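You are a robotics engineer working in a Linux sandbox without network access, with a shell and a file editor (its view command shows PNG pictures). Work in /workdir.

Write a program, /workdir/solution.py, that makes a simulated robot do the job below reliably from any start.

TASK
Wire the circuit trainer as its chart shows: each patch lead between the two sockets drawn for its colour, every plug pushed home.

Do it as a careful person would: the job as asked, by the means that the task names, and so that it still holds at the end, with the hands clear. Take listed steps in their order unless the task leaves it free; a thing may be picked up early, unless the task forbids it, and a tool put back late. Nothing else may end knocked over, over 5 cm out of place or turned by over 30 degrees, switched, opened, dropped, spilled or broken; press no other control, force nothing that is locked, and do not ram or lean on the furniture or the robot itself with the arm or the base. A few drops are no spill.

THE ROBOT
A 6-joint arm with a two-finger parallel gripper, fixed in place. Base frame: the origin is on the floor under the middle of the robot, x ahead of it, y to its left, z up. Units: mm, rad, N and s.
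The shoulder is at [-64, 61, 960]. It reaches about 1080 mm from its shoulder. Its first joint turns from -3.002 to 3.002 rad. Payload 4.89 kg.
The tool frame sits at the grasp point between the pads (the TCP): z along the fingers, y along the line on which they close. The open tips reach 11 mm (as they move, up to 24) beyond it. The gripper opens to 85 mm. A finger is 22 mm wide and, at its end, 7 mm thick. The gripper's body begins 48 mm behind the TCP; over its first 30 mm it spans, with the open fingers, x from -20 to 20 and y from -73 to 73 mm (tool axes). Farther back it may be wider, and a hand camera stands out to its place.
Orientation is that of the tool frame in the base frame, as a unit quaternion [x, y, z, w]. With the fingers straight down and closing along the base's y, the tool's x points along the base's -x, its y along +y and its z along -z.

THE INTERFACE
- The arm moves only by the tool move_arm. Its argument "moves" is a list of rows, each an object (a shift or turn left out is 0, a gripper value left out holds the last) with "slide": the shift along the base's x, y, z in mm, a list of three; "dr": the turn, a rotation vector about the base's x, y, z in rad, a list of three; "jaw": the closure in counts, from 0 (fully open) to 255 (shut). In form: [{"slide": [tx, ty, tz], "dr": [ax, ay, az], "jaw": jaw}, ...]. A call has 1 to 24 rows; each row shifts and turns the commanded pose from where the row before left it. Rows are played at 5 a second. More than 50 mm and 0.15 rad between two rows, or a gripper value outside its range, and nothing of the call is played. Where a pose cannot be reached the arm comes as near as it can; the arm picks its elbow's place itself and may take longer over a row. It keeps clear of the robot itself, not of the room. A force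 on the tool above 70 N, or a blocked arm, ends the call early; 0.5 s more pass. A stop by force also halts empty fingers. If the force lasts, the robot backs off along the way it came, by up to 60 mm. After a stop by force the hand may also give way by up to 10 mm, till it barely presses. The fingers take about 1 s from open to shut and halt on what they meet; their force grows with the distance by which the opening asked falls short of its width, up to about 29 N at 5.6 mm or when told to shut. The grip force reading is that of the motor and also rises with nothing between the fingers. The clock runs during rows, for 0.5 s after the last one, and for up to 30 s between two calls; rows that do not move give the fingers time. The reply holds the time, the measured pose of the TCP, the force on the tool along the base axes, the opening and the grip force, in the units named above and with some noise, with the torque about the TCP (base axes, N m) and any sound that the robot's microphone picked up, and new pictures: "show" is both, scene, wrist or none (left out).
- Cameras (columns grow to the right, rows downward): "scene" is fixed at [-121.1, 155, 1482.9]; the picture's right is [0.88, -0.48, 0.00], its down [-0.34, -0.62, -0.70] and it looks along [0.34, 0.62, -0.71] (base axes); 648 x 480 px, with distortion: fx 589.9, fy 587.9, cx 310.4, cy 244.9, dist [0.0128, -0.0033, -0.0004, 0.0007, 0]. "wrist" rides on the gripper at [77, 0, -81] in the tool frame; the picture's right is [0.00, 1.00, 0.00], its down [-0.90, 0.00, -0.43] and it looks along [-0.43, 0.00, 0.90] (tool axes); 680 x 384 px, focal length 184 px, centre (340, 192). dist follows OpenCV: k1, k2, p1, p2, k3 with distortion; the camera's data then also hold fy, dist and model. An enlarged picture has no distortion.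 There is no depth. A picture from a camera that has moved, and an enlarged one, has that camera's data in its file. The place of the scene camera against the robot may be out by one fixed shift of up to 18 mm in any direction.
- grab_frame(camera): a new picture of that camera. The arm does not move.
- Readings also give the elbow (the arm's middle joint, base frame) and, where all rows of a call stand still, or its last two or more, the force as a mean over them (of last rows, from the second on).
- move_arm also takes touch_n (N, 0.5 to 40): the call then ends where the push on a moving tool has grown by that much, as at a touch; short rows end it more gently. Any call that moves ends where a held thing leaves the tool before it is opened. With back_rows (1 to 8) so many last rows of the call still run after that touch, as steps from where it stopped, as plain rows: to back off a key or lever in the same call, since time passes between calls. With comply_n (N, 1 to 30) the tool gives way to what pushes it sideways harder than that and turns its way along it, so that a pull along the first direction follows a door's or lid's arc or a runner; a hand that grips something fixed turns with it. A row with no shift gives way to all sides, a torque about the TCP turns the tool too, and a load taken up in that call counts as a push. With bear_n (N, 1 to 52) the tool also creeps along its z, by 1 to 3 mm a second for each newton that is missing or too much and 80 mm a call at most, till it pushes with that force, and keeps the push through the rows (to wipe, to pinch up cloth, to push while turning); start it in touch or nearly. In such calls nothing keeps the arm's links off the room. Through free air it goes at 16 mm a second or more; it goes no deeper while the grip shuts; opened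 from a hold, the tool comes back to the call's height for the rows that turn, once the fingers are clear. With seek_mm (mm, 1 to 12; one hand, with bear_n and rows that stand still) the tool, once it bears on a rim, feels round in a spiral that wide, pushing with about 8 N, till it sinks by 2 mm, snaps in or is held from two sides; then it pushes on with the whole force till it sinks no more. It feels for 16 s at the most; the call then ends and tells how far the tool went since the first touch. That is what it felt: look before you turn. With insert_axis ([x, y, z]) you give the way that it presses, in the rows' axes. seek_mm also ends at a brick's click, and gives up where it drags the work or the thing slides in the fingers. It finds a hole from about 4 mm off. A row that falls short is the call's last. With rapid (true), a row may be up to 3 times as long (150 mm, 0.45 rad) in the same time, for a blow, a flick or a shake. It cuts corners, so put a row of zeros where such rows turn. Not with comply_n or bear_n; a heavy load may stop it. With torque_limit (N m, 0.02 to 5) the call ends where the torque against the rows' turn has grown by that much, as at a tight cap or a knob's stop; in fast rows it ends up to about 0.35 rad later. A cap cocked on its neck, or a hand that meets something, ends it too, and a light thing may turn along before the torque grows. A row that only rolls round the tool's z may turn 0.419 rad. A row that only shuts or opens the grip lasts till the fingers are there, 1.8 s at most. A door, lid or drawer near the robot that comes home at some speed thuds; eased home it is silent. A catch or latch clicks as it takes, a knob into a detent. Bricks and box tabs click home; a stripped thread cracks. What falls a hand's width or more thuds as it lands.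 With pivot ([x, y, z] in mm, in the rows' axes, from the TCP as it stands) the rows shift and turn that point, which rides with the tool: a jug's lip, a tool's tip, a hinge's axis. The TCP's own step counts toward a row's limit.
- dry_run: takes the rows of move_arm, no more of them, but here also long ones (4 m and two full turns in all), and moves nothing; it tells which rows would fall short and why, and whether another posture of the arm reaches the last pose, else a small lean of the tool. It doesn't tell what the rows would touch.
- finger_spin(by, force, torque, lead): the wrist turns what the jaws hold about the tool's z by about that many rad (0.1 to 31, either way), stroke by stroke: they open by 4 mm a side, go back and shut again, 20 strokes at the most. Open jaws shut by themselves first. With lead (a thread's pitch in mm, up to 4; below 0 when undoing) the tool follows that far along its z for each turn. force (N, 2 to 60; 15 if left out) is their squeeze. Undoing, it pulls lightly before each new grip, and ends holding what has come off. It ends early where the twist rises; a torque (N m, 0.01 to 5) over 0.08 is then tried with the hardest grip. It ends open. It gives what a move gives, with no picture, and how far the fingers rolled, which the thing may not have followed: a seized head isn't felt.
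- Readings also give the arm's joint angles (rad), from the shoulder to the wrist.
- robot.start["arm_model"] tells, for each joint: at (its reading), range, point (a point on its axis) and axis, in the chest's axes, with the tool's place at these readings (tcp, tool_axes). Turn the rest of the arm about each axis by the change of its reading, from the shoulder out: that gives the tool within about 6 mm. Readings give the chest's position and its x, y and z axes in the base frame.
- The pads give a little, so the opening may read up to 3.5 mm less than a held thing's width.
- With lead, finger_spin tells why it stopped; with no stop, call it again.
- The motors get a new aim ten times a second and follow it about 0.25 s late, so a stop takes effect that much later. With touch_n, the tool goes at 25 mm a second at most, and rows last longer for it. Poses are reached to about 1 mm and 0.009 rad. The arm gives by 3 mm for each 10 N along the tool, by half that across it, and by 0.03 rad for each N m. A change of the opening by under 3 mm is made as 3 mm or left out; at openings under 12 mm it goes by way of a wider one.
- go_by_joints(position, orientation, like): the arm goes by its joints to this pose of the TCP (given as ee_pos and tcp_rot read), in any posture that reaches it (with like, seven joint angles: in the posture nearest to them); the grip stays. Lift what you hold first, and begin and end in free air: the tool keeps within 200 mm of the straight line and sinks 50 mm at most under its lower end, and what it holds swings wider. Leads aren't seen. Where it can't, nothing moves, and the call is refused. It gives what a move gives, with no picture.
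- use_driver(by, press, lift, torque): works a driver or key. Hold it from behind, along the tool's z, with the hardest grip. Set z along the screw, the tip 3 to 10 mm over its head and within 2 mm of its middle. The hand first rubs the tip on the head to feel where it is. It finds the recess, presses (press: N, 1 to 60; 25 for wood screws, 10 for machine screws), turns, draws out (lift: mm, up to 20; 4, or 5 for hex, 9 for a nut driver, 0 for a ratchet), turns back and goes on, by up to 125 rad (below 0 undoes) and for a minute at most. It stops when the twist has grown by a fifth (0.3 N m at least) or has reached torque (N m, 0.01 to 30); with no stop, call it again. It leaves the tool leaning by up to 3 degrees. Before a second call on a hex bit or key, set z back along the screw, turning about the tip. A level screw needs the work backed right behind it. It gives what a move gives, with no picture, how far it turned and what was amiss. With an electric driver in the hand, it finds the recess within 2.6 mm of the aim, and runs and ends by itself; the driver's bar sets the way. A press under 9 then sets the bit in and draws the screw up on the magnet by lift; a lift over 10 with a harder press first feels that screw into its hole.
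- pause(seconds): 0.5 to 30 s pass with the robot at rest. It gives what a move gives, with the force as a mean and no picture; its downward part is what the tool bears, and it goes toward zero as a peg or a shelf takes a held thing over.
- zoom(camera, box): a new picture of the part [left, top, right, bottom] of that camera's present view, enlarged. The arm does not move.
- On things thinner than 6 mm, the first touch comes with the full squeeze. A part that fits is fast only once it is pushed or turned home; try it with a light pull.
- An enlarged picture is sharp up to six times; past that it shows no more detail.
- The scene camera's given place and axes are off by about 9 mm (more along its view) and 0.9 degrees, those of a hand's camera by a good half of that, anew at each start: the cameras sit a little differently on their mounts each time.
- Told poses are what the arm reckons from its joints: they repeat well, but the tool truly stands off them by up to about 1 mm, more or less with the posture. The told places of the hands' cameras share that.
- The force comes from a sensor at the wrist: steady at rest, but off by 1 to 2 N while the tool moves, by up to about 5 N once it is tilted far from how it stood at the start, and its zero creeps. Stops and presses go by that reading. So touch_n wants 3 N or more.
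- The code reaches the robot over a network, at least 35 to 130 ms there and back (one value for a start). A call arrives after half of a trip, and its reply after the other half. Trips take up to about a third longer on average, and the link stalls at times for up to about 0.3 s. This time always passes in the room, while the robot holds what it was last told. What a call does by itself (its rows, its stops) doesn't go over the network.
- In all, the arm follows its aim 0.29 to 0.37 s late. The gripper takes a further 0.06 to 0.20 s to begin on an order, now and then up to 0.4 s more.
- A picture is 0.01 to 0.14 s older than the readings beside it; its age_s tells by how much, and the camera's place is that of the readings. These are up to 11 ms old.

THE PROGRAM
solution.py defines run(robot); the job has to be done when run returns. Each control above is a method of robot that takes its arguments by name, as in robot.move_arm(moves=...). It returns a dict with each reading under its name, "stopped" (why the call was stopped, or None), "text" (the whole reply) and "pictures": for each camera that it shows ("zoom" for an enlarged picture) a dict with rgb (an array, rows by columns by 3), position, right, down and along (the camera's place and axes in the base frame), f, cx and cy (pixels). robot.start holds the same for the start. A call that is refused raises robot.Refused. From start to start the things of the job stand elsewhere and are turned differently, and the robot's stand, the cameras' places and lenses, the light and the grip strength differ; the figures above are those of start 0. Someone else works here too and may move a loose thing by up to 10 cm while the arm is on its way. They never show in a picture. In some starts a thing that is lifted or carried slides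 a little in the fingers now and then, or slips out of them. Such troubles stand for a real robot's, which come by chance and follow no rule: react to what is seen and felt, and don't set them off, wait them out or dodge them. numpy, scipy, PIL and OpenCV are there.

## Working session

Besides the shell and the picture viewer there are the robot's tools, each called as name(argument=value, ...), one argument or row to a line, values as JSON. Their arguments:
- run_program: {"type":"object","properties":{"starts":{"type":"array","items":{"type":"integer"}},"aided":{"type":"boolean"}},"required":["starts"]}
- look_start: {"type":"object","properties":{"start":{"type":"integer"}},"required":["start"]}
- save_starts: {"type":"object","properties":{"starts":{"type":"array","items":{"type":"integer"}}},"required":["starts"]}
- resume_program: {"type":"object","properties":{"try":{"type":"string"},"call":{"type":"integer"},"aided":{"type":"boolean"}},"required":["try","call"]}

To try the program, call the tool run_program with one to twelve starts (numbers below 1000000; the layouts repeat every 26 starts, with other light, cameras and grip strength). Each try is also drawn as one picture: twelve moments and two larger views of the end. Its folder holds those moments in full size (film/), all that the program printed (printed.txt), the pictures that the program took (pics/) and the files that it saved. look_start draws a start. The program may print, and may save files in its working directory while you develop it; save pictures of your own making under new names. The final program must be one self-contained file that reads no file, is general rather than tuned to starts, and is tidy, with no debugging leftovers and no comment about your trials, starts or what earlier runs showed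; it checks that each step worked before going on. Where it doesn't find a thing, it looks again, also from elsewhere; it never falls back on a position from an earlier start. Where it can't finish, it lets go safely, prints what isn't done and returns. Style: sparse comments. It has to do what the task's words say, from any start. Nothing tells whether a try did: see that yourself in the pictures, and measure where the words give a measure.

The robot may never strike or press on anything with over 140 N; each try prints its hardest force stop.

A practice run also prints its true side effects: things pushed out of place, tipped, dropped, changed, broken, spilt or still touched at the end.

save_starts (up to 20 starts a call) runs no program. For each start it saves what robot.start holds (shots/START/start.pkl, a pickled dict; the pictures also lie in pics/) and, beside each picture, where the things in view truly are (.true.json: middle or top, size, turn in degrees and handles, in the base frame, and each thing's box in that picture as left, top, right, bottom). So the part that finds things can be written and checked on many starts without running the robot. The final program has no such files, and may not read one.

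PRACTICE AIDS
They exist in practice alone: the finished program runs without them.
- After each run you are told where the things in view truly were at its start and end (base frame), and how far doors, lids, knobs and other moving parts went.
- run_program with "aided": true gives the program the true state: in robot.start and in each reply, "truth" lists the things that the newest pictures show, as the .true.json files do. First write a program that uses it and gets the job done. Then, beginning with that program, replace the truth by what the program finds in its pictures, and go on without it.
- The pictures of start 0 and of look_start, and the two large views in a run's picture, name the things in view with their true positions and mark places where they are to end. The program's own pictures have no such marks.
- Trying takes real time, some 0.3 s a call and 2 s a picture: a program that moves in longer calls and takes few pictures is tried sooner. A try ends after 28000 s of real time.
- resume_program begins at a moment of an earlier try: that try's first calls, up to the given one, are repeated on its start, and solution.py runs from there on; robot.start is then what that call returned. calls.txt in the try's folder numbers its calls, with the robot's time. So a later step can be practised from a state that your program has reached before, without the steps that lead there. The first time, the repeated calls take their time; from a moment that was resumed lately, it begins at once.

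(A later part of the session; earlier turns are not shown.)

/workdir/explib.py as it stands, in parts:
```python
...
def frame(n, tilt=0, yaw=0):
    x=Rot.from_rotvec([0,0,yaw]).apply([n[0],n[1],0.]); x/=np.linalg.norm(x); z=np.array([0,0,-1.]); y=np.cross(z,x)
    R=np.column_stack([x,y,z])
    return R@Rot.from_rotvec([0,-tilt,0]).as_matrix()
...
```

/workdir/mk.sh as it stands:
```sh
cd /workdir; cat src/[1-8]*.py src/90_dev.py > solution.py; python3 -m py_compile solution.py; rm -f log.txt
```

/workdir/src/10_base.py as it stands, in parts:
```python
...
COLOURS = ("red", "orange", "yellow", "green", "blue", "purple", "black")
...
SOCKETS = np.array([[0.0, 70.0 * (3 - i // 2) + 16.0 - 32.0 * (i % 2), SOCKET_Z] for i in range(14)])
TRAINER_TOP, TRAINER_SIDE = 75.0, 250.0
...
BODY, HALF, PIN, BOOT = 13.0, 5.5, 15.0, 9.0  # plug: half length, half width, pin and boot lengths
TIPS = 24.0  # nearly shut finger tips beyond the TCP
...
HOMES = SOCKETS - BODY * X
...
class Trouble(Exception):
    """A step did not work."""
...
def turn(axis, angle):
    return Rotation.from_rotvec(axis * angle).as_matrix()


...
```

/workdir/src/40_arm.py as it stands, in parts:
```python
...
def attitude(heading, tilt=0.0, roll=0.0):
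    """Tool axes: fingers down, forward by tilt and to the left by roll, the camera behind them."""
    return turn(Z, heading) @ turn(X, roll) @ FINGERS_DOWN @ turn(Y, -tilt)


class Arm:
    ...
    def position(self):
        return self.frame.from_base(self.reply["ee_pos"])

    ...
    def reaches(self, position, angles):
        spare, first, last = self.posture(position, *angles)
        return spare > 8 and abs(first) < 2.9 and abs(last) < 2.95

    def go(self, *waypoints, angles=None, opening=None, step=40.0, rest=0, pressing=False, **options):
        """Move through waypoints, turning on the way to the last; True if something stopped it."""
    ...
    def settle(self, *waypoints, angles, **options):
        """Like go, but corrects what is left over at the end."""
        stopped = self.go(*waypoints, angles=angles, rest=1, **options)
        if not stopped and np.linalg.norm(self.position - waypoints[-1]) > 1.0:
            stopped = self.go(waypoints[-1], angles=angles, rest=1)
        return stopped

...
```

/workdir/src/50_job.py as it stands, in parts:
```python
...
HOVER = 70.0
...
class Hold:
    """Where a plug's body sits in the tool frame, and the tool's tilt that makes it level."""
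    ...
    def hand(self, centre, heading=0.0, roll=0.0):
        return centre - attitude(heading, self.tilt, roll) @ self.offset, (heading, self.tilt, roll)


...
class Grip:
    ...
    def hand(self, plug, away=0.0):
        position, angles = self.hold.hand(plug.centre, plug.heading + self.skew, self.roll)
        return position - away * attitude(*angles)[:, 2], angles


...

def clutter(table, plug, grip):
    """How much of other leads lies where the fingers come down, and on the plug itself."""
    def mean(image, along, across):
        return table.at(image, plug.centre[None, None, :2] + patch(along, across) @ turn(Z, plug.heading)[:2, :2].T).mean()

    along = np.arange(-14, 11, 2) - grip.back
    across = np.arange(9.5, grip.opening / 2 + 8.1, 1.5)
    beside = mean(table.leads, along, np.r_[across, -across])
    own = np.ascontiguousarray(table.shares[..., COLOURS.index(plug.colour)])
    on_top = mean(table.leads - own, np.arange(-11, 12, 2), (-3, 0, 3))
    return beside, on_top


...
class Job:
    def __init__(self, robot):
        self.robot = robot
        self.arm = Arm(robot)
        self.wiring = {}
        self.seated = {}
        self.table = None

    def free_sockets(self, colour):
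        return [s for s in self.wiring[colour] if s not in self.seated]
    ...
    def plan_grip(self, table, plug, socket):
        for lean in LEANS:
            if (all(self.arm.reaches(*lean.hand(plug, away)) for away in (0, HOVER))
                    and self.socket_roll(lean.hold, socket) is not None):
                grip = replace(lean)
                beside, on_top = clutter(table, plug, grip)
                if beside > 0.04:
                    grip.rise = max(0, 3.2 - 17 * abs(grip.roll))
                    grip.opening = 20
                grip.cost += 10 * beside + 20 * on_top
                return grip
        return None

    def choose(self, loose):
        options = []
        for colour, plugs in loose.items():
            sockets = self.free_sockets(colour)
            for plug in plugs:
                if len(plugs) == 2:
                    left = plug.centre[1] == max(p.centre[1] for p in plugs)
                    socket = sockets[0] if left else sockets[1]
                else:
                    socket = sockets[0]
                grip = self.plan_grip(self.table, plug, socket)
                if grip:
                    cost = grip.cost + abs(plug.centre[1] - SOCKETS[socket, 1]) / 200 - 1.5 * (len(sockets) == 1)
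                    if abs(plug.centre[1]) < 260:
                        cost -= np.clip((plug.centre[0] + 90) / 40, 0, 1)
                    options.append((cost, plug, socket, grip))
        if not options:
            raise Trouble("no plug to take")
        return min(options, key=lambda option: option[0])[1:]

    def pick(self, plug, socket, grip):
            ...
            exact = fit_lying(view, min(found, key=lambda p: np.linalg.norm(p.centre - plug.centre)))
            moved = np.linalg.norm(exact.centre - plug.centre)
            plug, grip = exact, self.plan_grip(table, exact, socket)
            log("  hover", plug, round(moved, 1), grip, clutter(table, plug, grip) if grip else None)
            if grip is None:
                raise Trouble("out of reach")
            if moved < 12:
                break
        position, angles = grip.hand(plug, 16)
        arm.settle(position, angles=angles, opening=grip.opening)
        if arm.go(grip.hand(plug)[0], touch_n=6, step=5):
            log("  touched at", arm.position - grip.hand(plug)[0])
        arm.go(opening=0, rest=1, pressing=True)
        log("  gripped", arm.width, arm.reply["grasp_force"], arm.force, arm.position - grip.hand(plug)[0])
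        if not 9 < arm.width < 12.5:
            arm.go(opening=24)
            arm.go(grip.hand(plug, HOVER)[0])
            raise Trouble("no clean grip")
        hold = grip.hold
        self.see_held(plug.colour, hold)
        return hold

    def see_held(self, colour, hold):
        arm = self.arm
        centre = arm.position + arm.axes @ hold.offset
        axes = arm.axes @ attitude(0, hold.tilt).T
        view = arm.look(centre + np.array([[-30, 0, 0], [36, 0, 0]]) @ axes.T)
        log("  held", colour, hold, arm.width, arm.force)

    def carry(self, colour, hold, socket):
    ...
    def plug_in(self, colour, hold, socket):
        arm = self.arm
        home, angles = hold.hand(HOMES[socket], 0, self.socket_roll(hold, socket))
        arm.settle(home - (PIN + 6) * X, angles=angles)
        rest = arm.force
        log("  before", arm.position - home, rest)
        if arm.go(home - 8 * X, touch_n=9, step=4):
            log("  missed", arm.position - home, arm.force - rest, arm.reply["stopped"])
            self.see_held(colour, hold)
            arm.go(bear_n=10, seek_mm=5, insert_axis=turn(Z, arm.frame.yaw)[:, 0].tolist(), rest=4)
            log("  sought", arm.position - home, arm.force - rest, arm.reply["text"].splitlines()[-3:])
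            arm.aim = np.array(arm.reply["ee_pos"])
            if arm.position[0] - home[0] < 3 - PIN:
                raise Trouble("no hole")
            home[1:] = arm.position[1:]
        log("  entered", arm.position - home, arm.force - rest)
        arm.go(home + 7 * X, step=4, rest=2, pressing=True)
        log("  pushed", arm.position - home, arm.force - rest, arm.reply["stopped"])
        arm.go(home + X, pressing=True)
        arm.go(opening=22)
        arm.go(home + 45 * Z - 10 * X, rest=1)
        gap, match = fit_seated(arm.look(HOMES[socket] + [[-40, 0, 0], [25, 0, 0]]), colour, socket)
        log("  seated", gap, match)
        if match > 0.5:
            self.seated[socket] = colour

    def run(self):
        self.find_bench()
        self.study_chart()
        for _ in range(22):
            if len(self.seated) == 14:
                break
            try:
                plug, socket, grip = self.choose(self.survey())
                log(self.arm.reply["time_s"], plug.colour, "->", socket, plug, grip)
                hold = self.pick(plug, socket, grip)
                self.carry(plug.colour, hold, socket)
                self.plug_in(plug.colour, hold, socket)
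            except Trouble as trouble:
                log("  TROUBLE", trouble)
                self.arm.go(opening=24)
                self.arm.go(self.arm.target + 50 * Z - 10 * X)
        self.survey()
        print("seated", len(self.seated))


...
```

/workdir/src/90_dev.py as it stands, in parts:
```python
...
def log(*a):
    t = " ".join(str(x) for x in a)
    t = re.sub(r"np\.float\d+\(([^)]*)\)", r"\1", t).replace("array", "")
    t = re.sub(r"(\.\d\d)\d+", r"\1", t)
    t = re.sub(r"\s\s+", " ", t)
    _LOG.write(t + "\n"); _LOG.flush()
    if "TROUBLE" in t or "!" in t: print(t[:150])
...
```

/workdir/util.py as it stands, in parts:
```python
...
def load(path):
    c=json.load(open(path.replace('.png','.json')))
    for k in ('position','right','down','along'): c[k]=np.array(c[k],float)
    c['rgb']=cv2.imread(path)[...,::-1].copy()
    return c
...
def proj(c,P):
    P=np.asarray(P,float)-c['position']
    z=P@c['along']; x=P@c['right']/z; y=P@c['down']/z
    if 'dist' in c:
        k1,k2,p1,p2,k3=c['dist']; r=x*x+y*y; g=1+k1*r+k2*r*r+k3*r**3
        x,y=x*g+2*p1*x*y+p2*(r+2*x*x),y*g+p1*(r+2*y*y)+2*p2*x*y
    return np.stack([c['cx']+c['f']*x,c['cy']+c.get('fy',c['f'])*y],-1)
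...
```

View /workdir/view/a.png

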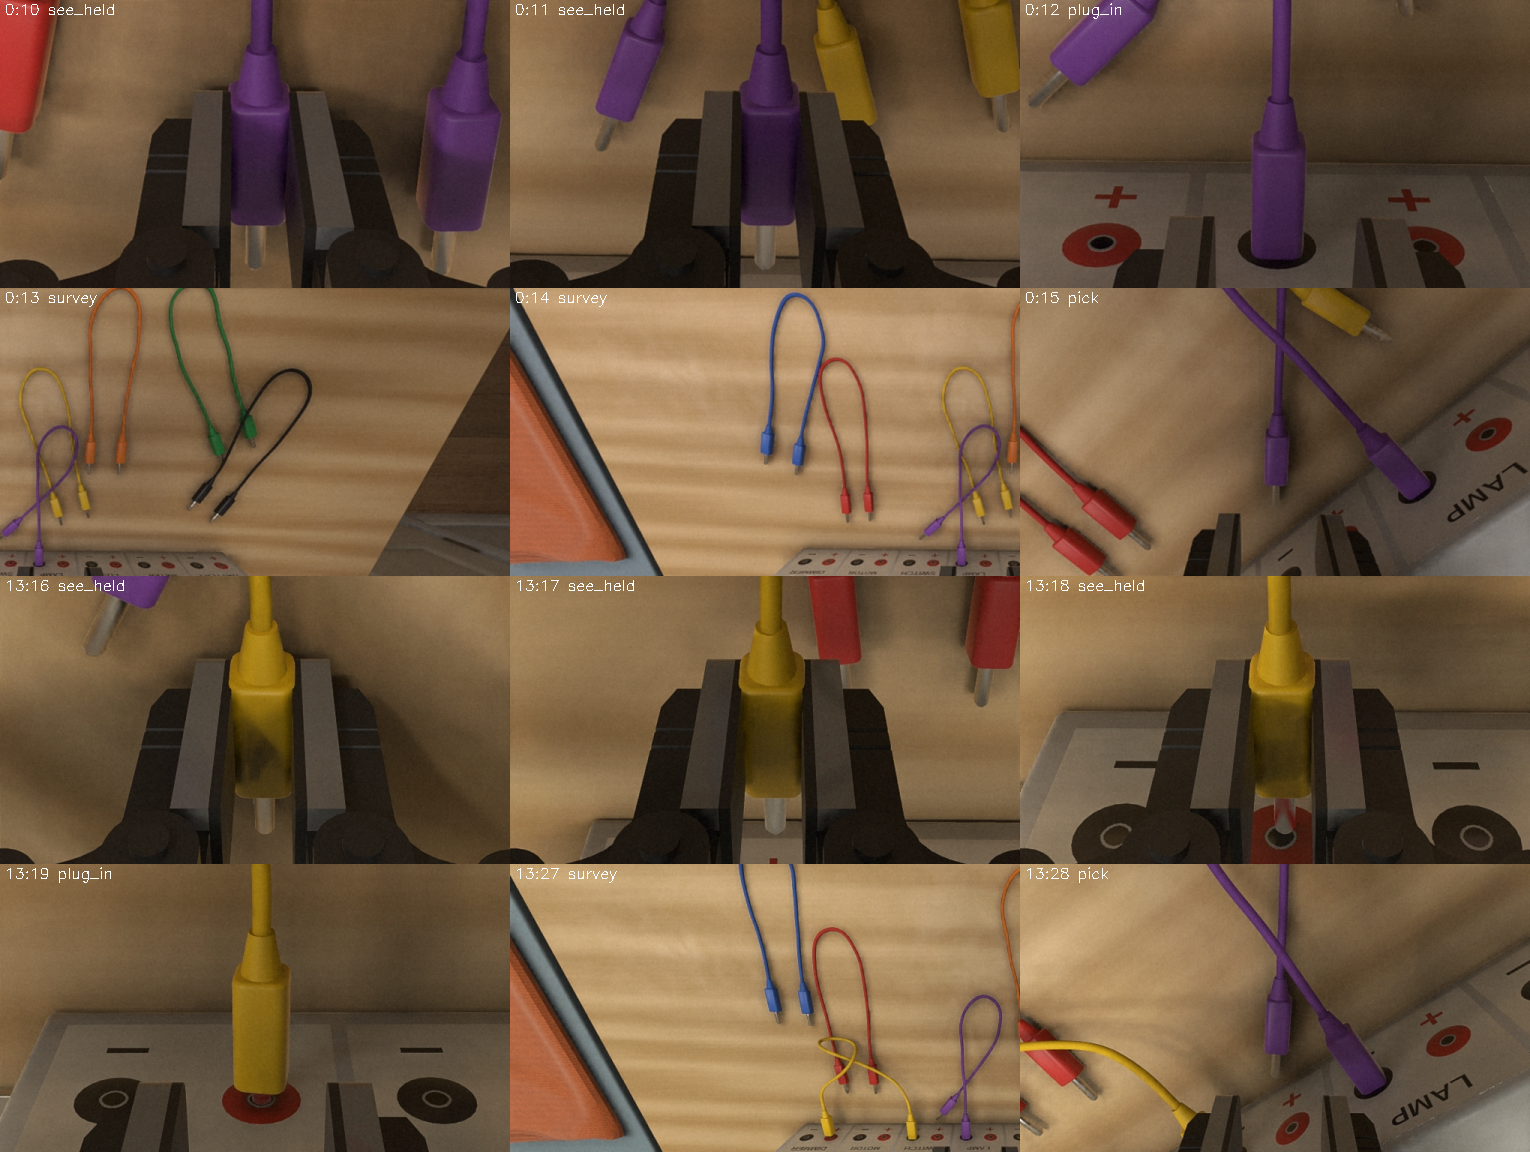

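View /workdir/runs/009_start0/film.png

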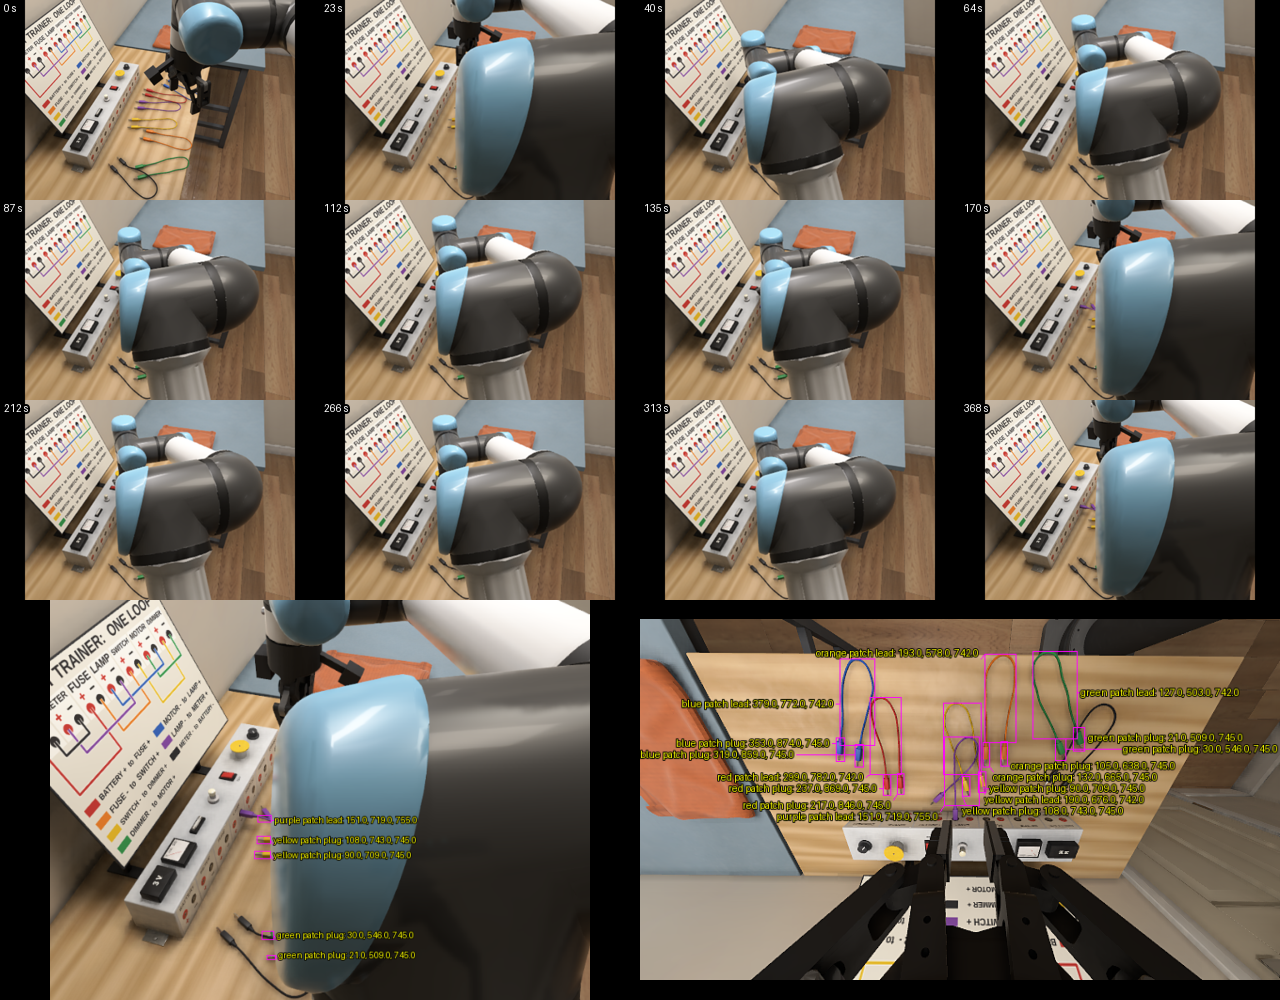

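```bash
cd /workdir && cat > t_hand.py <<'EOF'
from util import *
import pickle
L=[]
for n in (0,5,23):
    c=load(f'shots/{n}/pics/000_scene.png'); s=pickle.load(open(f'shots/{n}/start.pkl','rb'))
    R=Rot.from_quat(s['tcp_rot']).as_matrix(); p=np.array(s['ee_pos'])
    uv=proj(c,p+R@[20,0,-70]); x0,y0=int(max(0,min(uv[0]-90,468))),int(max(0,uv[1]-90))
    im=(255*(c['rgb'][y0:y0+180,x0:x0+180]/255)**0.5).astype(np.uint8); im=cv2.resize(im,None,fx=3,fy=3,interpolation=cv2.INTER_CUBIC)
    for q in ([0,0,0],[77,0,-81],[77,20,-81],[77,-20,-81],[97,0,-81],[77,0,-101]):
        u=(proj(c,p+R@q)-[x0,y0])*3; cv2.circle(im,tuple(u.astype(int)),3,(255,0,255),-1)
    L.append(im)
cv2.imwrite('view/a.png',np.hstack(L)[...,::-1])
EOF
python3 t_hand.py
```

```text
(no output)
```

View /workdir/view/a.png

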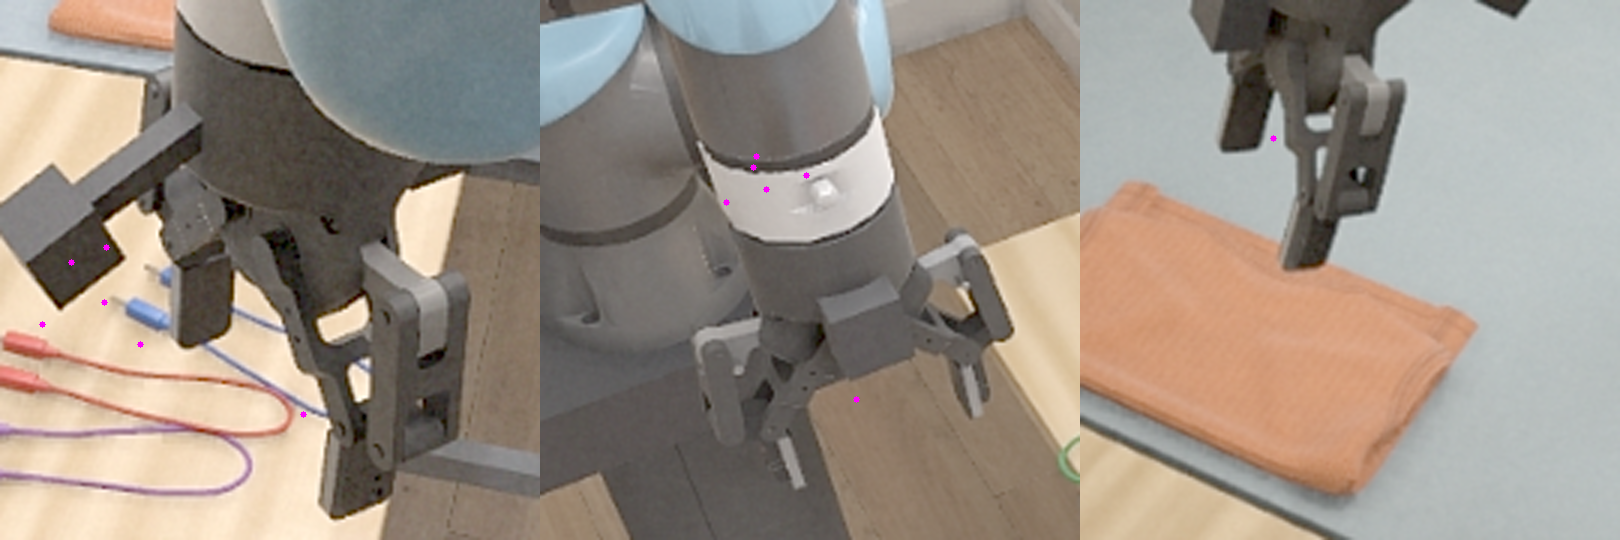

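```bash
cd /workdir && python3 - <<'EOF'
s=open('src/50_job.py').read()
s=s.replace('''def clutter(''','''TRAINER_EDGES = np.array([[x, y, z] for y in np.arange(-TRAINER_SIDE, TRAINER_SIDE + 1, 5)
                          for x, z in ((0, 3), (0, 20), (0, 40), (0, 60), (0, TRAINER_TOP), (28, 108))]
                         + [[x, y, z] for x in range(0, 95, 5) for y in (-TRAINER_SIDE, TRAINER_SIDE)
                            for z in (3, 20, 40, 60, TRAINER_TOP)])
PLUG_EDGES = np.array([[x, y, z] for x in (-24, -13, -4, 4) for y in (-HALF, HALF) for z in (-HALF, HALF)])


def hand_clear(position, angles, opening, seated, margin=3.0):
    """Whether the hand gets there along its own axis without touching the trainer or a seated plug."""
    points = np.concatenate([TRAINER_EDGES] + [HOMES[socket] + PLUG_EDGES for socket in seated])
    x, y, z = ((points - position) @ attitude(*angles)).T
    up = TIPS - z + margin
    thick = np.interp(up, (14, 15, 36, 40, 97, 103), (11, 14, 14, 20, 20, 58))
    wide = np.interp(up, (14, 15, 36, 45, 88), np.append(opening / 2 + np.array([8, 13, 16, 33]), 68))
    gripper = (up > 0) & (np.abs(x) < thick + margin) & (np.abs(y) < wide + margin)
    camera = (up > 90) & (x > 0) & (x < 108) & (np.abs(y) < 24)
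    return not (gripper | camera).any()


def clutter(''')
s=s.replace('''            if (all(self.arm.reaches(*lean.hand(plug, away)) for away in (0, HOVER))
''','''            if (hand_clear(*lean.hand(plug), lean.opening, self.seated)
                    and all(self.arm.reaches(*lean.hand(plug, away)) for away in (0, HOVER))
''')
s=s.replace('''                    cost = grip.cost + abs(plug.centre[1] - SOCKETS[socket, 1]) / 200 - 1.5 * (len(sockets) == 1)
''','''                    travel = SOCKETS[sockets, 1].mean() - np.mean([p.centre[1] for p in plugs])
                    cost = grip.cost + abs(travel) / 200 - 1.5 * (len(sockets) == 1)
                    if len(plugs) == 2 and left != (travel > 0):
                        cost += 1.5
                    cost += 3 * self.tries[colour]
''')
s=s.replace("        self.table = None\n","        self.table = None\n        self.tries = dict.fromkeys(COLOURS, 0)\n")
s=s.replace('''        position, angles = grip.hand(plug, 16)
        arm.settle(position, angles=angles, opening=grip.opening)
        if arm.go(grip.hand(plug)[0], touch_n=6, step=5):
            log("  touched at", arm.position - grip.hand(plug)[0])
''','''        position, angles = grip.hand(plug, HOVER - 15)
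        arm.go(position, angles=angles, opening=grip.opening)
        if arm.go(grip.hand(plug)[0], touch_n=6, step=10):
            log("  touched at!", arm.position - grip.hand(plug)[0])
''')
s=s.replace('''        hold = grip.hold
''','''        hold = Hold((plug.centre - arm.position) @ arm.axes * [1, 0, 1], grip.tilt)
''')
a=s.index('        arm.settle(home - (PIN + 6)'); b=s.index('        arm.go(home + X, pressing')
s=s[:a]+'''        arm.settle(home - (PIN + 12) * X, angles=angles)
        self.see_held(colour, hold, socket)
        arm.go(home - (PIN + 2.5) * X, step=4, rest=2)
        rest = arm.force
        log("  before", arm.position - home, rest)
        self.see_held(colour, hold, socket)
        lag = (arm.target - arm.position) * [0, 1, 1]
        home = home + lag
        if arm.go(home - (PIN + 1.5) * X, home - 8 * X, touch_n=9, step=4):
            log("  missed!", arm.position - home + lag, arm.force - rest)
            self.see_held(colour, hold, socket)
            arm.go(bear_n=10, seek_mm=5, insert_axis=turn(Z, arm.frame.yaw)[:, 0].tolist(), rest=4)
            log("  sought", arm.position - home + lag, arm.force - rest, arm.reply["stopped"][:60])
            if arm.position[0] - home[0] < 3 - PIN:
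                raise Trouble("no hole")
            home[1:] = arm.position[1:]
        log("  entered", arm.position - home + lag, arm.force - rest)
        trace = []
        for depth in np.arange(-6, 7.1, 1):
            arm.go(home + depth * X, rest=2, pressing=True)
            trace.append([(arm.position - home)[0], (rest - arm.force)[0]])
        log("  pushed", arm.position - home + lag, arm.force - rest, arm.reply["stopped"])
        log("  trace", " ".join(f"{x:.1f}:{f:.0f}" for x, f in trace))
        self.see_held(colour, hold, socket)
'''+s[b:]
s=s.replace("def see_held(self, colour, hold):","def see_held(self, colour, hold, socket=None):")
s=s.replace("[[-30, 0, 0], [36, 0, 0]]","[[-30, 0, 0], [50, 0, 0]]")
s=s.replace('''        log("  held", colour, hold, arm.width, arm.force)
''','')
s=s.replace('''                log("  TROUBLE", trouble)
''','''                log("  TROUBLE", trouble)
                if "no plug" in str(trouble):
                    break
                self.tries[plug.colour] += 1
''').replace("range(22)","range(18)").replace('log("  seated", gap, match)','log("  seated", gap, match, "!" * (gap > 1.5 or match < 0.6))')
s=s.replace('"!" * (gap > 1.5 or match < 0.6)','"!" * int(gap > 1.5 or match < 0.6)')
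open('src/50_job.py','w').write(s)
EOF
sh mk.sh
```

```text
(no output)
```

run_program(
  starts=[0,13,21],
)

```text
start 0: the program ran to its end; ended at 572 s after 467 calls; force stops 0; side effects: none; picture: runs/010_start0/film.png
truly, at the start (base frame, mm): red patch lead middle [300.0, 781.0, 744.0]; red patch plug middle [218.0, 845.0, 745.0], turned 42.0 degrees; red patch plug middle [237.0, 869.0, 745.0], turned 40.0 degrees; orange patch lead middle [193.0, 578.0, 742.0]; orange patch plug middle [105.0, 638.0, 745.0], turned 45.0 degrees; orange patch plug middle [132.0, 665.0, 745.0], turned 45.0 degrees; yellow patch lead middle [190.0, 676.0, 742.0]; yellow patch plug middle [90.0, 709.0, 745.0], turned 62.0 degrees; yellow patch plug middle [108.0, 743.0, 745.0], turned 62.0 degrees; green patch lead middle [127.0, 503.0, 742.0]; green patch plug middle [21.0, 509.0, 745.0], turned 76.0 degrees; green patch plug middle [30.0, 546.0, 745.0], turned 76.0 degrees; blue patch lead middle [379.0, 772.0, 742.0]; blue patch plug middle [319.0, 859.0, 745.0], turned 24.0 degrees; blue patch plug middle [353.0, 874.0, 745.0], turned 24.0 degrees; purple patch lead middle [254.0, 749.0, 742.0]
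truly, at the end (base frame, mm): red patch lead middle [43.0, 658.0, 777.0]; red patch plug middle [-85.0, 628.0, 780.0], turned -138.0 degrees; red patch plug middle [14.0, 727.0, 780.0], turned 45.0 degrees; orange patch lead middle [100.0, 629.0, 765.0]; orange patch plug middle [36.0, 750.0, 780.0], turned 45.0 degrees; orange patch plug middle [133.0, 682.0, 745.0], turned 25.0 degrees; yellow patch lead middle [133.0, 743.0, 763.0]; yellow patch plug middle [135.0, 849.0, 780.0], turned 45.0 degrees; yellow patch plug middle [133.0, 819.0, 748.0], turned 14.0 degrees; green patch lead middle [128.0, 509.0, 742.0]; green patch plug middle [29.0, 538.0, 745.0], turned 66.0 degrees; green patch plug middle [32.0, 551.0, 745.0], turned 73.0 degrees; blue patch lead middle [152.0, 762.0, 775.0]; blue patch plug middle [63.0, 777.0, 780.0], turned 45.0 degrees; blue patch plug middle [185.0, 898.0, 780.0], turned 44.0 degrees; purple patch lead middle [92.0, 670.0, 763.0]
 seated 5.25 0.93 !
 TROUBLE out of reach
 TROUBLE out of reach
 touched at! [ 0.75 -0.14 6.66]
 TROUBLE no clean grip
 touched at! [-0.03 0.29 6.46]
 TROUBLE no clean grip
 touched at! [-0.14 -0.02 6.56]
 TROUBLE no clean grip
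 touched at! [-0.25 -0.31 7.06]
 TROUBLE no clean grip
 touched at! [-0.02 0.07 6.76]
 TROUBLE no clean grip
 touched at! [-0.51 -0.12 6.76]
 TROUBLE no clean grip
seated 10

start 13: the program ran to its end; ended at 611 s after 520 calls; force stops 0; side effects: none; picture: runs/010_start13/film.png
truly, at the start (base frame, mm): red patch lead middle [267.0, 744.0, 742.0]; red patch plug middle [181.0, 806.0, 745.0], turned 44.0 degrees; red patch plug middle [208.0, 832.0, 745.0], turned 44.0 degrees; orange patch lead middle [157.0, 553.0, 742.0]; orange patch plug middle [61.0, 598.0, 745.0], turned 54.0 degrees; orange patch plug middle [83.0, 629.0, 745.0], turned 54.0 degrees; yellow patch lead middle [129.0, 640.0, 742.0]; yellow patch plug middle [44.0, 705.0, 745.0], turned 38.0 degrees; yellow patch plug middle [75.0, 728.0, 745.0], turned 38.0 degrees; green patch lead middle [50.0, 455.0, 742.0]; green patch plug middle [-52.0, 484.0, 745.0], turned 64.0 degrees; green patch plug middle [-35.0, 518.0, 745.0], turned 63.0 degrees; blue patch lead middle [375.0, 722.0, 742.0]; blue patch plug middle [292.0, 788.0, 745.0], turned 41.0 degrees; blue patch plug middle [320.0, 813.0, 745.0], turned 41.0 degrees; purple patch lead middle [222.0, 695.0, 742.0]
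truly, at the end (base frame, mm): red patch lead middle [-17.0, 658.0, 785.0]; red patch plug middle [25.0, 723.0, 753.0], turned -51.0 degrees; red patch plug middle [-120.0, 593.0, 780.0], turned 45.0 degrees; orange patch lead middle [83.0, 639.0, 752.0]; orange patch plug middle [3.0, 713.0, 780.0], turned 46.0 degrees; orange patch plug middle [22.0, 710.0, 745.0], turned 57.0 degrees; yellow patch lead middle [214.0, 785.0, 757.0]; yellow patch plug middle [105.0, 809.0, 780.0], turned 45.0 degrees; yellow patch plug middle [177.0, 890.0, 780.0], turned 45.0 degrees; green patch lead middle [227.0, 796.0, 763.0]; green patch plug middle [131.0, 836.0, 780.0], turned 45.0 degrees; green patch plug middle [199.0, 912.0, 780.0], turned 45.0 degrees; blue patch lead middle [152.0, 733.0, 764.0]; blue patch plug middle [28.0, 741.0, 780.0], turned 45.0 degrees; blue patch plug middle [149.0, 863.0, 780.0], turned 44.0 degrees; purple patch lead middle [54.0, 636.0, 763.0]
 seated 6.75 0.95 !
 touched at! [ 0.45 -0.31 4.23]
 touched at! [-0.44 -0.34 7.13]
 TROUBLE no clean grip
 seated 6.5 0.95 !
 seated 6.0 0.98 !
 touched at! [-0.37 -0.72 9.13]
 TROUBLE no clean grip
 touched at! [ 0.11 -0.37 1.43]
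 seated 2.25 0.95 !
 TROUBLE no plug to take
seated 13

start 21: the program ran to its end; ended at 705 s after 602 calls; force stops 0; side effects: none; picture: runs/010_start21/film.png
truly, at the start (base frame, mm): red patch lead middle [690.0, 401.0, 742.0]; red patch plug middle [698.0, 507.0, 745.0], turned -15.0 degrees; red patch plug middle [735.0, 497.0, 745.0], turned -15.0 degrees; orange patch lead middle [466.0, 344.0, 743.0]; orange patch plug middle [461.0, 449.0, 746.0], turned -7.0 degrees; orange patch plug middle [500.0, 444.0, 746.0], turned -7.0 degrees; yellow patch lead middle [530.0, 422.0, 742.0]; yellow patch plug middle [475.0, 511.0, 745.0], turned -6.0 degrees; yellow patch plug middle [513.0, 507.0, 745.0], turned -6.0 degrees; green patch lead middle [273.0, 391.0, 742.0]; green patch plug middle [285.0, 497.0, 745.0], turned -16.0 degrees; green patch plug middle [321.0, 486.0, 745.0], turned -16.0 degrees; blue patch lead middle [815.0, 447.0, 742.0]; blue patch plug middle [839.0, 550.0, 745.0], turned -23.0 degrees; blue patch plug middle [874.0, 535.0, 745.0], turned -23.0 degrees; purple patch lead middle [618.0, 405.0, 742.0]
truly, at the end (base frame, mm): red patch lead middle [722.0, 424.0, 742.0]; red patch plug middle [718.0, 533.0, 745.0], turned -4.0 degrees; red patch plug middle [730.0, 521.0, 745.0], turned 7.0 degrees; orange patch lead middle [517.0, 418.0, 745.0]; orange patch plug middle [481.0, 519.0, 746.0], turned 6.0 degrees; orange patch plug middle [494.0, 513.0, 745.0], turned 26.0 degrees; yellow patch lead middle [721.0, 468.0, 756.0]; yellow patch plug middle [646.0, 554.0, 780.0], turned 0.0 degrees; yellow patch plug middle [754.0, 554.0, 780.0], turned 1.0 degrees; green patch lead middle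 [654.0, 452.0, 760.0]; green patch plug middle [474.0, 410.0, 746.0], turned 102.0 degrees; green patch plug middle [786.0, 549.0, 780.0], turned -1.0 degrees; blue patch lead middle [614.0, 452.0, 757.0]; blue patch plug middle [544.0, 554.0, 780.0], turned 0.0 degrees; blue patch plug middle [717.0, 534.0, 757.0], turned -24.0 degrees; purple patch lead middle [490.0, 461.0, 765.0]
 seated 13.75 -0.34 !
 touched at! [-0.29 -0.37 6.63]
 TROUBLE no clean grip
 seated 13.75 -0.37 !
 missed! [-11.33 -0.07 0.5 ] [-1.04 0.35 -0.42]
 seated 13.75 -0.49 !
 seated 13.75 -0.49 !
 seated -3.0 -0.56 !
 missed! [-11.01 -0.27 0.97] [-1.14 -0.02 0.29]
 seated -3.0 -0.62 !
 seated 13.75 -0.00 !
 TROUBLE out of reach
 touched at! [-5.73 -0.2 13.34]
 TROUBLE no clean grip
 missed! [-14.59 -0.97 0.6 ] [-0.78 1.07 0.1 ]
 seated 4.0 0.84 !
seated 8
```

```bash
cd /workdir && for n in 0 13 21; do echo == $n; grep -E "\->|trace|seated" runs/010_start$n/log.txt | sed -E 's/Plug\(colour=.[a-z]*., centre=//; s/, score.*Grip//; s/, back.*//; s/ trace//' | cut -c1-150 | paste -s -d' ' | sed -E 's/ ([0-9.]+ [a-z]+ ->)/\n\1/g' | cut -c1-230; done
```

```text
== 0
23.1 purple -> 2 ([-68. , -60. , 5.5]), heading=0.17(tilt=0, roll=0, skew=0  -6.5:3 -6.0:5 -5.8:6 -5.3:8 -4.9:9 -4.3:11 -4.1:12 -3.8:14 -0.0:7 0.2:9 0.2:12 0.2:15 0.2:16 0.3:20  seated 0.0 0.96 
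65.6 purple -> 7 ([-84. , -38. , 5.5]), heading=-0.87(tilt=0, roll=0, skew=0  -7.7:6 -7.7:6 -6.8:6 -6.8:9 -6.7:12 -6.7:15 -6.6:17 -6.5:19 -6.3:23 -6.3:23 -6.3:26 -4.2:25 -4.1:26 -3.2:27  seated 5.25 0.93 !
108.9 black -> 3 ([-88. , 196. , 5.5]), heading=-0.43(tilt=0, roll=0, skew=0  -6.7:3 -6.0:4 -6.0:5 -5.5:7 -5.2:9 -4.8:11 -4.5:12 -3.8:14 -0.2:9 0.1:7 0.1:12 0.1:13 0.2:16 0.2:19  seated -2.0 0.90 
151.0 black -> 1 ([-66. , 228. , 5.5]), heading=-3.55e-15(tilt=0, roll=0, skew=0  -6.9:3 -6.4:5 -6.1:6 -5.6:8 -5.2:9 -4.6:11 -4.5:12 -1.3:7 -0.2:7 -0.2:10 -0.2:13 -0.1:16 -0.1:19 -0.0:22  seated -1.75 0.87 
193.4 blue -> 6 ([-134. , -220. , 5.5]), heading=-0.34(tilt=0, roll=0, skew=0  -6.7:2 -6.3:4 -6.0:5 -5.7:7 -5.3:8 -4.6:10 -4.4:11 -3.9:13 -0.2:8 0.2:9 0.2:12 0.2:15 0.4:15 0.4:18  seated 0.0 0.91 
236.8 blue -> 11 ([-146. , -188. , 5.5]), heading=-1.39(tilt=0, roll=0, skew=0  -7.1:3 -6.8:5 -6.1:6 -5.8:8 -5.3:9 -5.1:10 -4.9:12 -4.6:14 -4.2:16 -3.9:18 -0.3:13 -0.3:13 -0.3:16 -0.2:19  seated -0.5 0.96 
282.9 yellow -> 9 ([-78. , 42. , 5.5]), heading=0.26(tilt=0, roll=0, skew=0  -6.8:3 -6.4:4 -6.2:5 -5.9:7 -5.4:8 -4.8:10 -4.2:12 -4.2:13 -0.7:8 -0.1:7 -0.1:11 -0.1:14 0.1:16 0.1:17  seated 0.0 0.96 
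326.0 red -> 4 ([ -70. , -172. , 5.5]), heading=-0.08(tilt=0, roll=0, skew=0  -7.2:3 -6.7:4 -6.5:5 -6.0:7 -5.3:10 -4.8:11 -4.3:13 -1.3:10 -0.8:7 -0.2:8 -0.2:11 -0.0:15 -0.0:18 0.1:21  seated -1.25 0.96 
369.7 red -> 0 ([-78. , -98. , 5.5]), heading=-0.78(tilt=0.15, roll=0, skew=0  -7.2:3 -6.1:3 -5.6:4 -5.2:5 -4.7:6 -4.4:8 -3.9:10 -3.2:11 -2.7:14 -2.5:15 1.0:7 1.3:8 1.4:13 1.4:16  seated -2.0 0.94 
413.7 yellow -> 12 ([-30. , -56. , 5.5]), heading=-0.52(tilt=0.7, roll=0.15, skew=0.2
421.7 yellow -> 12 ([-30. , -56. , 5.5]), heading=-0.52(tilt=0.7, roll=0.15, skew=0.2
429.6 orange -> 5 ([-134. , 80. , 5.5]), heading=-3.55e-15(tilt=0, roll=0, skew=0  -8.6:7 -8.3:8 -7.6:11 -7.4:12 -6.8:14 -3.7:11 -2.8:8 -2.8:10 -2.7:13 -2.7:16 -2.5:19 -2.5:21 -2.3:25 -1.9:27  seated 0.0 0.97 
472.1 green -> 13 ([-148. , 198. , 5.5]), heading=0.52(tilt=0, roll=0, skew=0
488.4 green -> 13 ([-148. , 198. , 5.5]), heading=0.52(tilt=0, roll=0, skew=0
504.7 green -> 13 ([-148. , 198. , 5.5]), heading=0.52(tilt=0, roll=0, skew=0
521.0 green -> 13 ([-148. , 196. , 5.5]), heading=0.52(tilt=0, roll=0, skew=0
539.0 green -> 10 ([-158. , 206. , 5.5]), heading=0.43(tilt=0, roll=0, skew=0
555.4 green -> 10 ([-156. , 206. , 5.5]), heading=0.34(tilt=0, roll=0, skew=0
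== 13
22.6 yellow -> 12 ([-54. , -6. , 5.5]), heading=-0.08(tilt=0, roll=0, skew=0  -6.9:3 -6.9:3 -6.3:5 -5.8:7 -5.6:8 -4.9:10 -4.6:11 -4.1:13 -3.8:14 -0.1:7 -0.1:9 0.0:12 0.0:15 0.0:18  seated 0.0 0.92 
63.9 yellow -> 9 ([-72. , -12. , 5.5]), heading=0.78(tilt=0, roll=0, skew=0  -8.8:7 -8.4:9 -6.7:8 -6.5:9 -6.5:10 -6.4:13 -6.4:15 -6.3:19 -6.2:22 -6.1:25 -5.8:28 -5.7:28 -5.3:30 -4.1:30  seated 6.75 0.95 !
105.8 black -> 3 ([-148. , 144. , 5.5]), heading=0.08(tilt=0, roll=0, skew=0  -6.7:2 -6.5:3 -6.0:5 -5.4:7 -5.0:9 -4.8:10 -4.3:12 -1.1:8 -1.1:7 0.2:8 0.3:9 0.3:13 0.4:17 0.4:20  seated -2.0 0.88 
148.2 black -> 1 ([-96. , 218. , 5.5]), heading=0.95(tilt=0, roll=0, skew=0
165.5 purple -> 2 ([-86. , -44. , 5.5]), heading=0.26(tilt=0, roll=0, skew=0  -6.9:2 -6.2:4 -5.7:6 -5.6:7 -4.8:9 -4.2:11 -4.0:12 -0.9:9 0.0:7 0.3:9 0.4:10 0.4:13 0.4:16 0.5:19  seated -0.25 0.93 
206.8 purple -> 7 ([-90. , -30. , 5.5]), heading=-0.87(tilt=0, roll=0, skew=0  -7.3:3 -6.7:4 -6.3:6 -6.3:7 -5.6:9 -5.6:9 -5.0:12 -4.1:14 -1.0:8 -0.3:8 -0.3:10 -0.3:14 -0.3:17 -0.3:20  seated -0.75 0.98 
247.8 blue -> 6 ([-166. , -204. , 5.5]), heading=-0.08(tilt=0, roll=0, skew=0  -7.5:3 -6.9:4 -6.1:5 -5.7:7 -5.1:9 -4.8:10 -4.2:12 -4.0:13 -0.6:7 -0.6:7 0.1:9 0.2:13 0.2:16 0.2:17  seated -0.5 0.91 
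289.3 blue -> 11 ([-178. , -174. , 5.5]), heading=-1.57(tilt=0, roll=0, skew=0  -6.9:5 -6.7:6 -6.4:8 -6.1:9 -5.6:11 -5.5:12 -5.0:13 -4.9:14 -1.0:8 -0.7:11 -0.7:11 -0.6:15 -0.6:18 -0.5:20  seated -0.75 0.96 
335.5 green -> 13 ([-126. , 216. , 5.5]), heading=0.34(tilt=0, roll=0, skew=0  -7.7:3 -6.5:3 -6.0:5 -5.7:6 -5.2:8 -4.9:9 -4.4:11 -4.2:11 -3.7:13 0.0:9 0.1:9 0.2:13 0.2:16 0.2:19  seated -0.5 0.91 
379.2 green -> 10 ([-182. , 58. , 5.5]), heading=1.74(tilt=0, roll=0, skew=0  -5.8:1 -5.6:3 -4.7:4 -3.8:4 -2.8:4 -2.2:5 -1.8:6 1.1:2 1.1:4 1.6:6 1.6:8 1.6:11 1.6:14 1.6:18  seated 6.5 0.95 !
423.9 red -> 0 ([ -76. , -176. , 5.5]), heading=-0.34(tilt=0, roll=0, skew=0  -7.2:3 -6.5:6 -6.1:7 -5.6:9 -5.4:10 -4.6:12 -4.4:13 -1.5:7 -0.6:7 -0.3:9 -0.2:14 -0.1:17 -0.1:17 -0.0:21  seated -1.75 0.98 
467.0 black -> 1 ([-94. , 220. , 5.5]), heading=0.95(tilt=0, roll=0, skew=0  -7.0:2 -6.3:4 -5.9:5 -5.1:8 -4.6:10 -4.1:12 -3.7:13 -0.6:8 -0.5:7 0.2:9 0.2:12 0.3:15 0.4:17 0.4:21  seated -2.25 0.85 
509.8 red -> 4 ([-124. , -90. , 5.5]), heading=-1.65(tilt=0, roll=0, skew=0  -7.6:5 -7.4:7 -7.0:9 -6.8:10 -6.1:13 -5.8:15 -5.5:16 -5.4:19 -5.3:22 -5.1:26 -5.1:26 -5.0:30 -4.8:32 -4.0:34  seated 6.0 0.98 !
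553.8 orange -> 5 ([-132. , 62. , 5.5]), heading=0.43(tilt=0, roll=0, skew=0
569.0 orange -> 5 ([-128. , 64. , 5.5]), heading=0.34(tilt=0, roll=0, skew=0  -6.0:3 -5.6:4 -5.0:6 -4.6:7 -4.0:9 -3.7:10 -3.0:12 -2.8:13 -1.0:11 -0.4:12 0.6:12 0.8:13 1.0:17 1.1:20  seated 2.25 0.95 !
== 21
21.4 purple -> 2 ([-64. , -16. , 5.5]), heading=0.26(tilt=0, roll=0, skew=0  -6.6:3 -6.5:4 -5.7:6 -5.4:6 -4.7:9 -4.5:10 -4.0:12 -3.6:13 -0.0:7 0.4:10 0.4:11 0.5:14 0.5:17 0.6:21  seated -0.25 0.94 
62.0 purple -> 7 ([-98. , -26. , 5.5]), heading=-0.87(tilt=0, roll=0, skew=0  -6.9:2 -6.8:3 -6.0:5 -5.7:6 -5.1:8 -4.8:9 -4.0:12 -3.7:13 -0.3:7 0.2:10 0.2:11 0.2:14 0.2:17 0.2:21  seated -1.0 0.98 
102.4 yellow -> 12 ([-38. , 44. , 5.5]), heading=-0.69(tilt=0.45, roll=0, skew=0  -6.9:2 -5.9:5 -5.6:6 -5.5:6 -4.9:8 -4.2:10 -4.0:11 -3.8:13 -3.5:14 0.6:8 0.7:9 0.7:11 0.8:14 0.8:17  seated -0.5 0.95 
144.8 yellow -> 9 ([-84. , 26. , 5.5]), heading=0.61(tilt=0, roll=0, skew=0  -8.9:9 -8.7:11 -8.5:14 -8.4:17 -8.5:20 -8.4:23 -8.4:23 -8.3:26 -8.2:29 -8.0:32 -7.7:35 -7.4:37 -7.2:37 -6.5:40  seated 13.75 -0.34 !
186.9 yellow -> 9 ([-28. , -84. , 5.5]), heading=0.08(tilt=0.15, roll=0, skew=0  -6.9:3 -6.0:2 -5.5:3 -4.8:5 -4.5:7 -4.2:9 -3.8:10 -3.2:12 -2.9:13 0.6:7 1.3:8 1.3:11 1.4:14 1.4:16  seated -0.25 0.94 
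226.7 black -> 1 ([-120. , 184. , 5.5]), heading=0.43(tilt=0, roll=0, skew=0  -7.4:3 -6.8:2 -6.4:4 -5.3:6 -4.9:7 -4.5:9 -4.2:10 -3.5:12 -3.1:14 0.6:8 0.6:7 0.9:11 1.0:15 1.1:19  seated -2.25 0.89 
266.6 black -> 3 ([-72. , 126. , 5.5]), heading=0.08(tilt=0, roll=0, skew=0  -7.1:2 -6.3:2 -5.9:3 -5.4:5 -4.9:7 -4.4:9 -4.1:10 -3.1:13 -2.8:14 0.4:7 0.8:8 0.9:12 0.9:15 1.0:18  seated -2.25 0.92 
305.8 orange -> 8 ([-96. , 82. , 5.5]), heading=-0.26(tilt=0, roll=0, skew=0
321.1 blue -> 6 ([ -14. , -278. , 5.5]), heading=-0.43(tilt=0.6, roll=0, skew=0  -6.5:2 -5.7:5 -5.4:6 -4.9:7 -4.7:9 -4.1:12 -3.7:13 -0.1:8 -0.1:7 0.4:9 0.5:14 0.5:14 0.5:17 0.6:20  seated -1.25 0.90 
364.7 blue -> 11 ([-108. , -212. , 5.5]), heading=-1.22(tilt=0, roll=0, skew=0  -7.5:3 -6.8:6 -6.7:7 -6.3:8 -5.8:12 -5.7:12 -5.2:14 -5.0:15 -4.9:18 -4.8:22 -4.7:25 -4.6:28 -4.5:28 -4.5:31  seated 13.75 -0.37 !
407.1 blue -> 11 ([ -30. , -154. , 5.5]), heading=-0.43(tilt=0.45, roll=0, skew=0  -7.7:6 -7.6:9 -7.6:9 -7.5:12 -7.4:15 -7.0:18 -6.9:18 -6.8:21 -6.6:24 -6.5:26 -6.5:29 -6.4:32 -6.3:32 -6.1:35  seated 13.75 -0.49 !
458.6 blue -> 11 ([ -30. , -158. , 5.5]), heading=-0.43(tilt=0.45, roll=0, skew=0  -10.8:14 -10.7:16 -10.6:19 -10.5:22 -10.4:25 -10.5:27 -10.4:30 -10.4:30 -10.3:33 -10.2:35 -9.4:36 -8.8:37 -7.0:36 -5.9:36  seated 13.75 -0.49 !
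500.0 blue -> 11 ([ -26. , -158. , 5.5]), heading=-0.43(tilt=0.45, roll=0, skew=0  -7.3:2 -7.1:5 -7.0:8 -6.9:11 -6.9:12 -6.9:15 -6.8:17 -6.7:20 -6.6:23 -6.5:24 -6.6:26 -6.5:29 -6.4:32 -6.3:35  seated -3.0 -0.56 !
541.1 blue -> 11 ([ -30. , -160. , 5.5]), heading=-0.43(tilt=0.45, roll=0, skew=0  -7.6:5 -7.6:8 -7.6:8 -7.4:12 -7.3:14 -6.9:18 -6.8:20 -6.6:21 -6.5:23 -6.4:26 -6.3:29 -6.2:31 -6.1:32 -6.0:34  seated -3.0 -0.62 !
591.0 blue -> 11 ([ -46. , -156. , 5.5]), heading=-0.52(tilt=0.15, roll=0, skew=0  -7.4:6 -7.2:8 -7.2:9 -7.1:11 -7.0:14 -6.9:17 -6.9:20 -6.7:20 -6.2:23 -5.7:23 -4.1:24 -3.4:21 -2.0:22 0.2:20  seated 13.75 -0.00 !
631.8 blue -> 11 ([ -22. , -162. , 5.5]), heading=-0.34(tilt=0.7, roll=0, skew=0
639.4 red -> 0 ([ -44. , -186. , 5.5]), heading=-3.55e-15(tilt=0.45, roll=0, skew=0
655.6 green -> 13 ([-82. , 242. , 5.5]), heading=-0.26(tilt=0, roll=0, skew=0  -7.6:3 -7.2:5 -6.8:5 -5.8:6 -5.7:8 -5.7:12 -5.7:12 -5.6:15 -5.2:17 -4.7:19 -4.5:19 -3.6:21 -3.4:22 -2.7:24  seated 4.0 0.84 !
```

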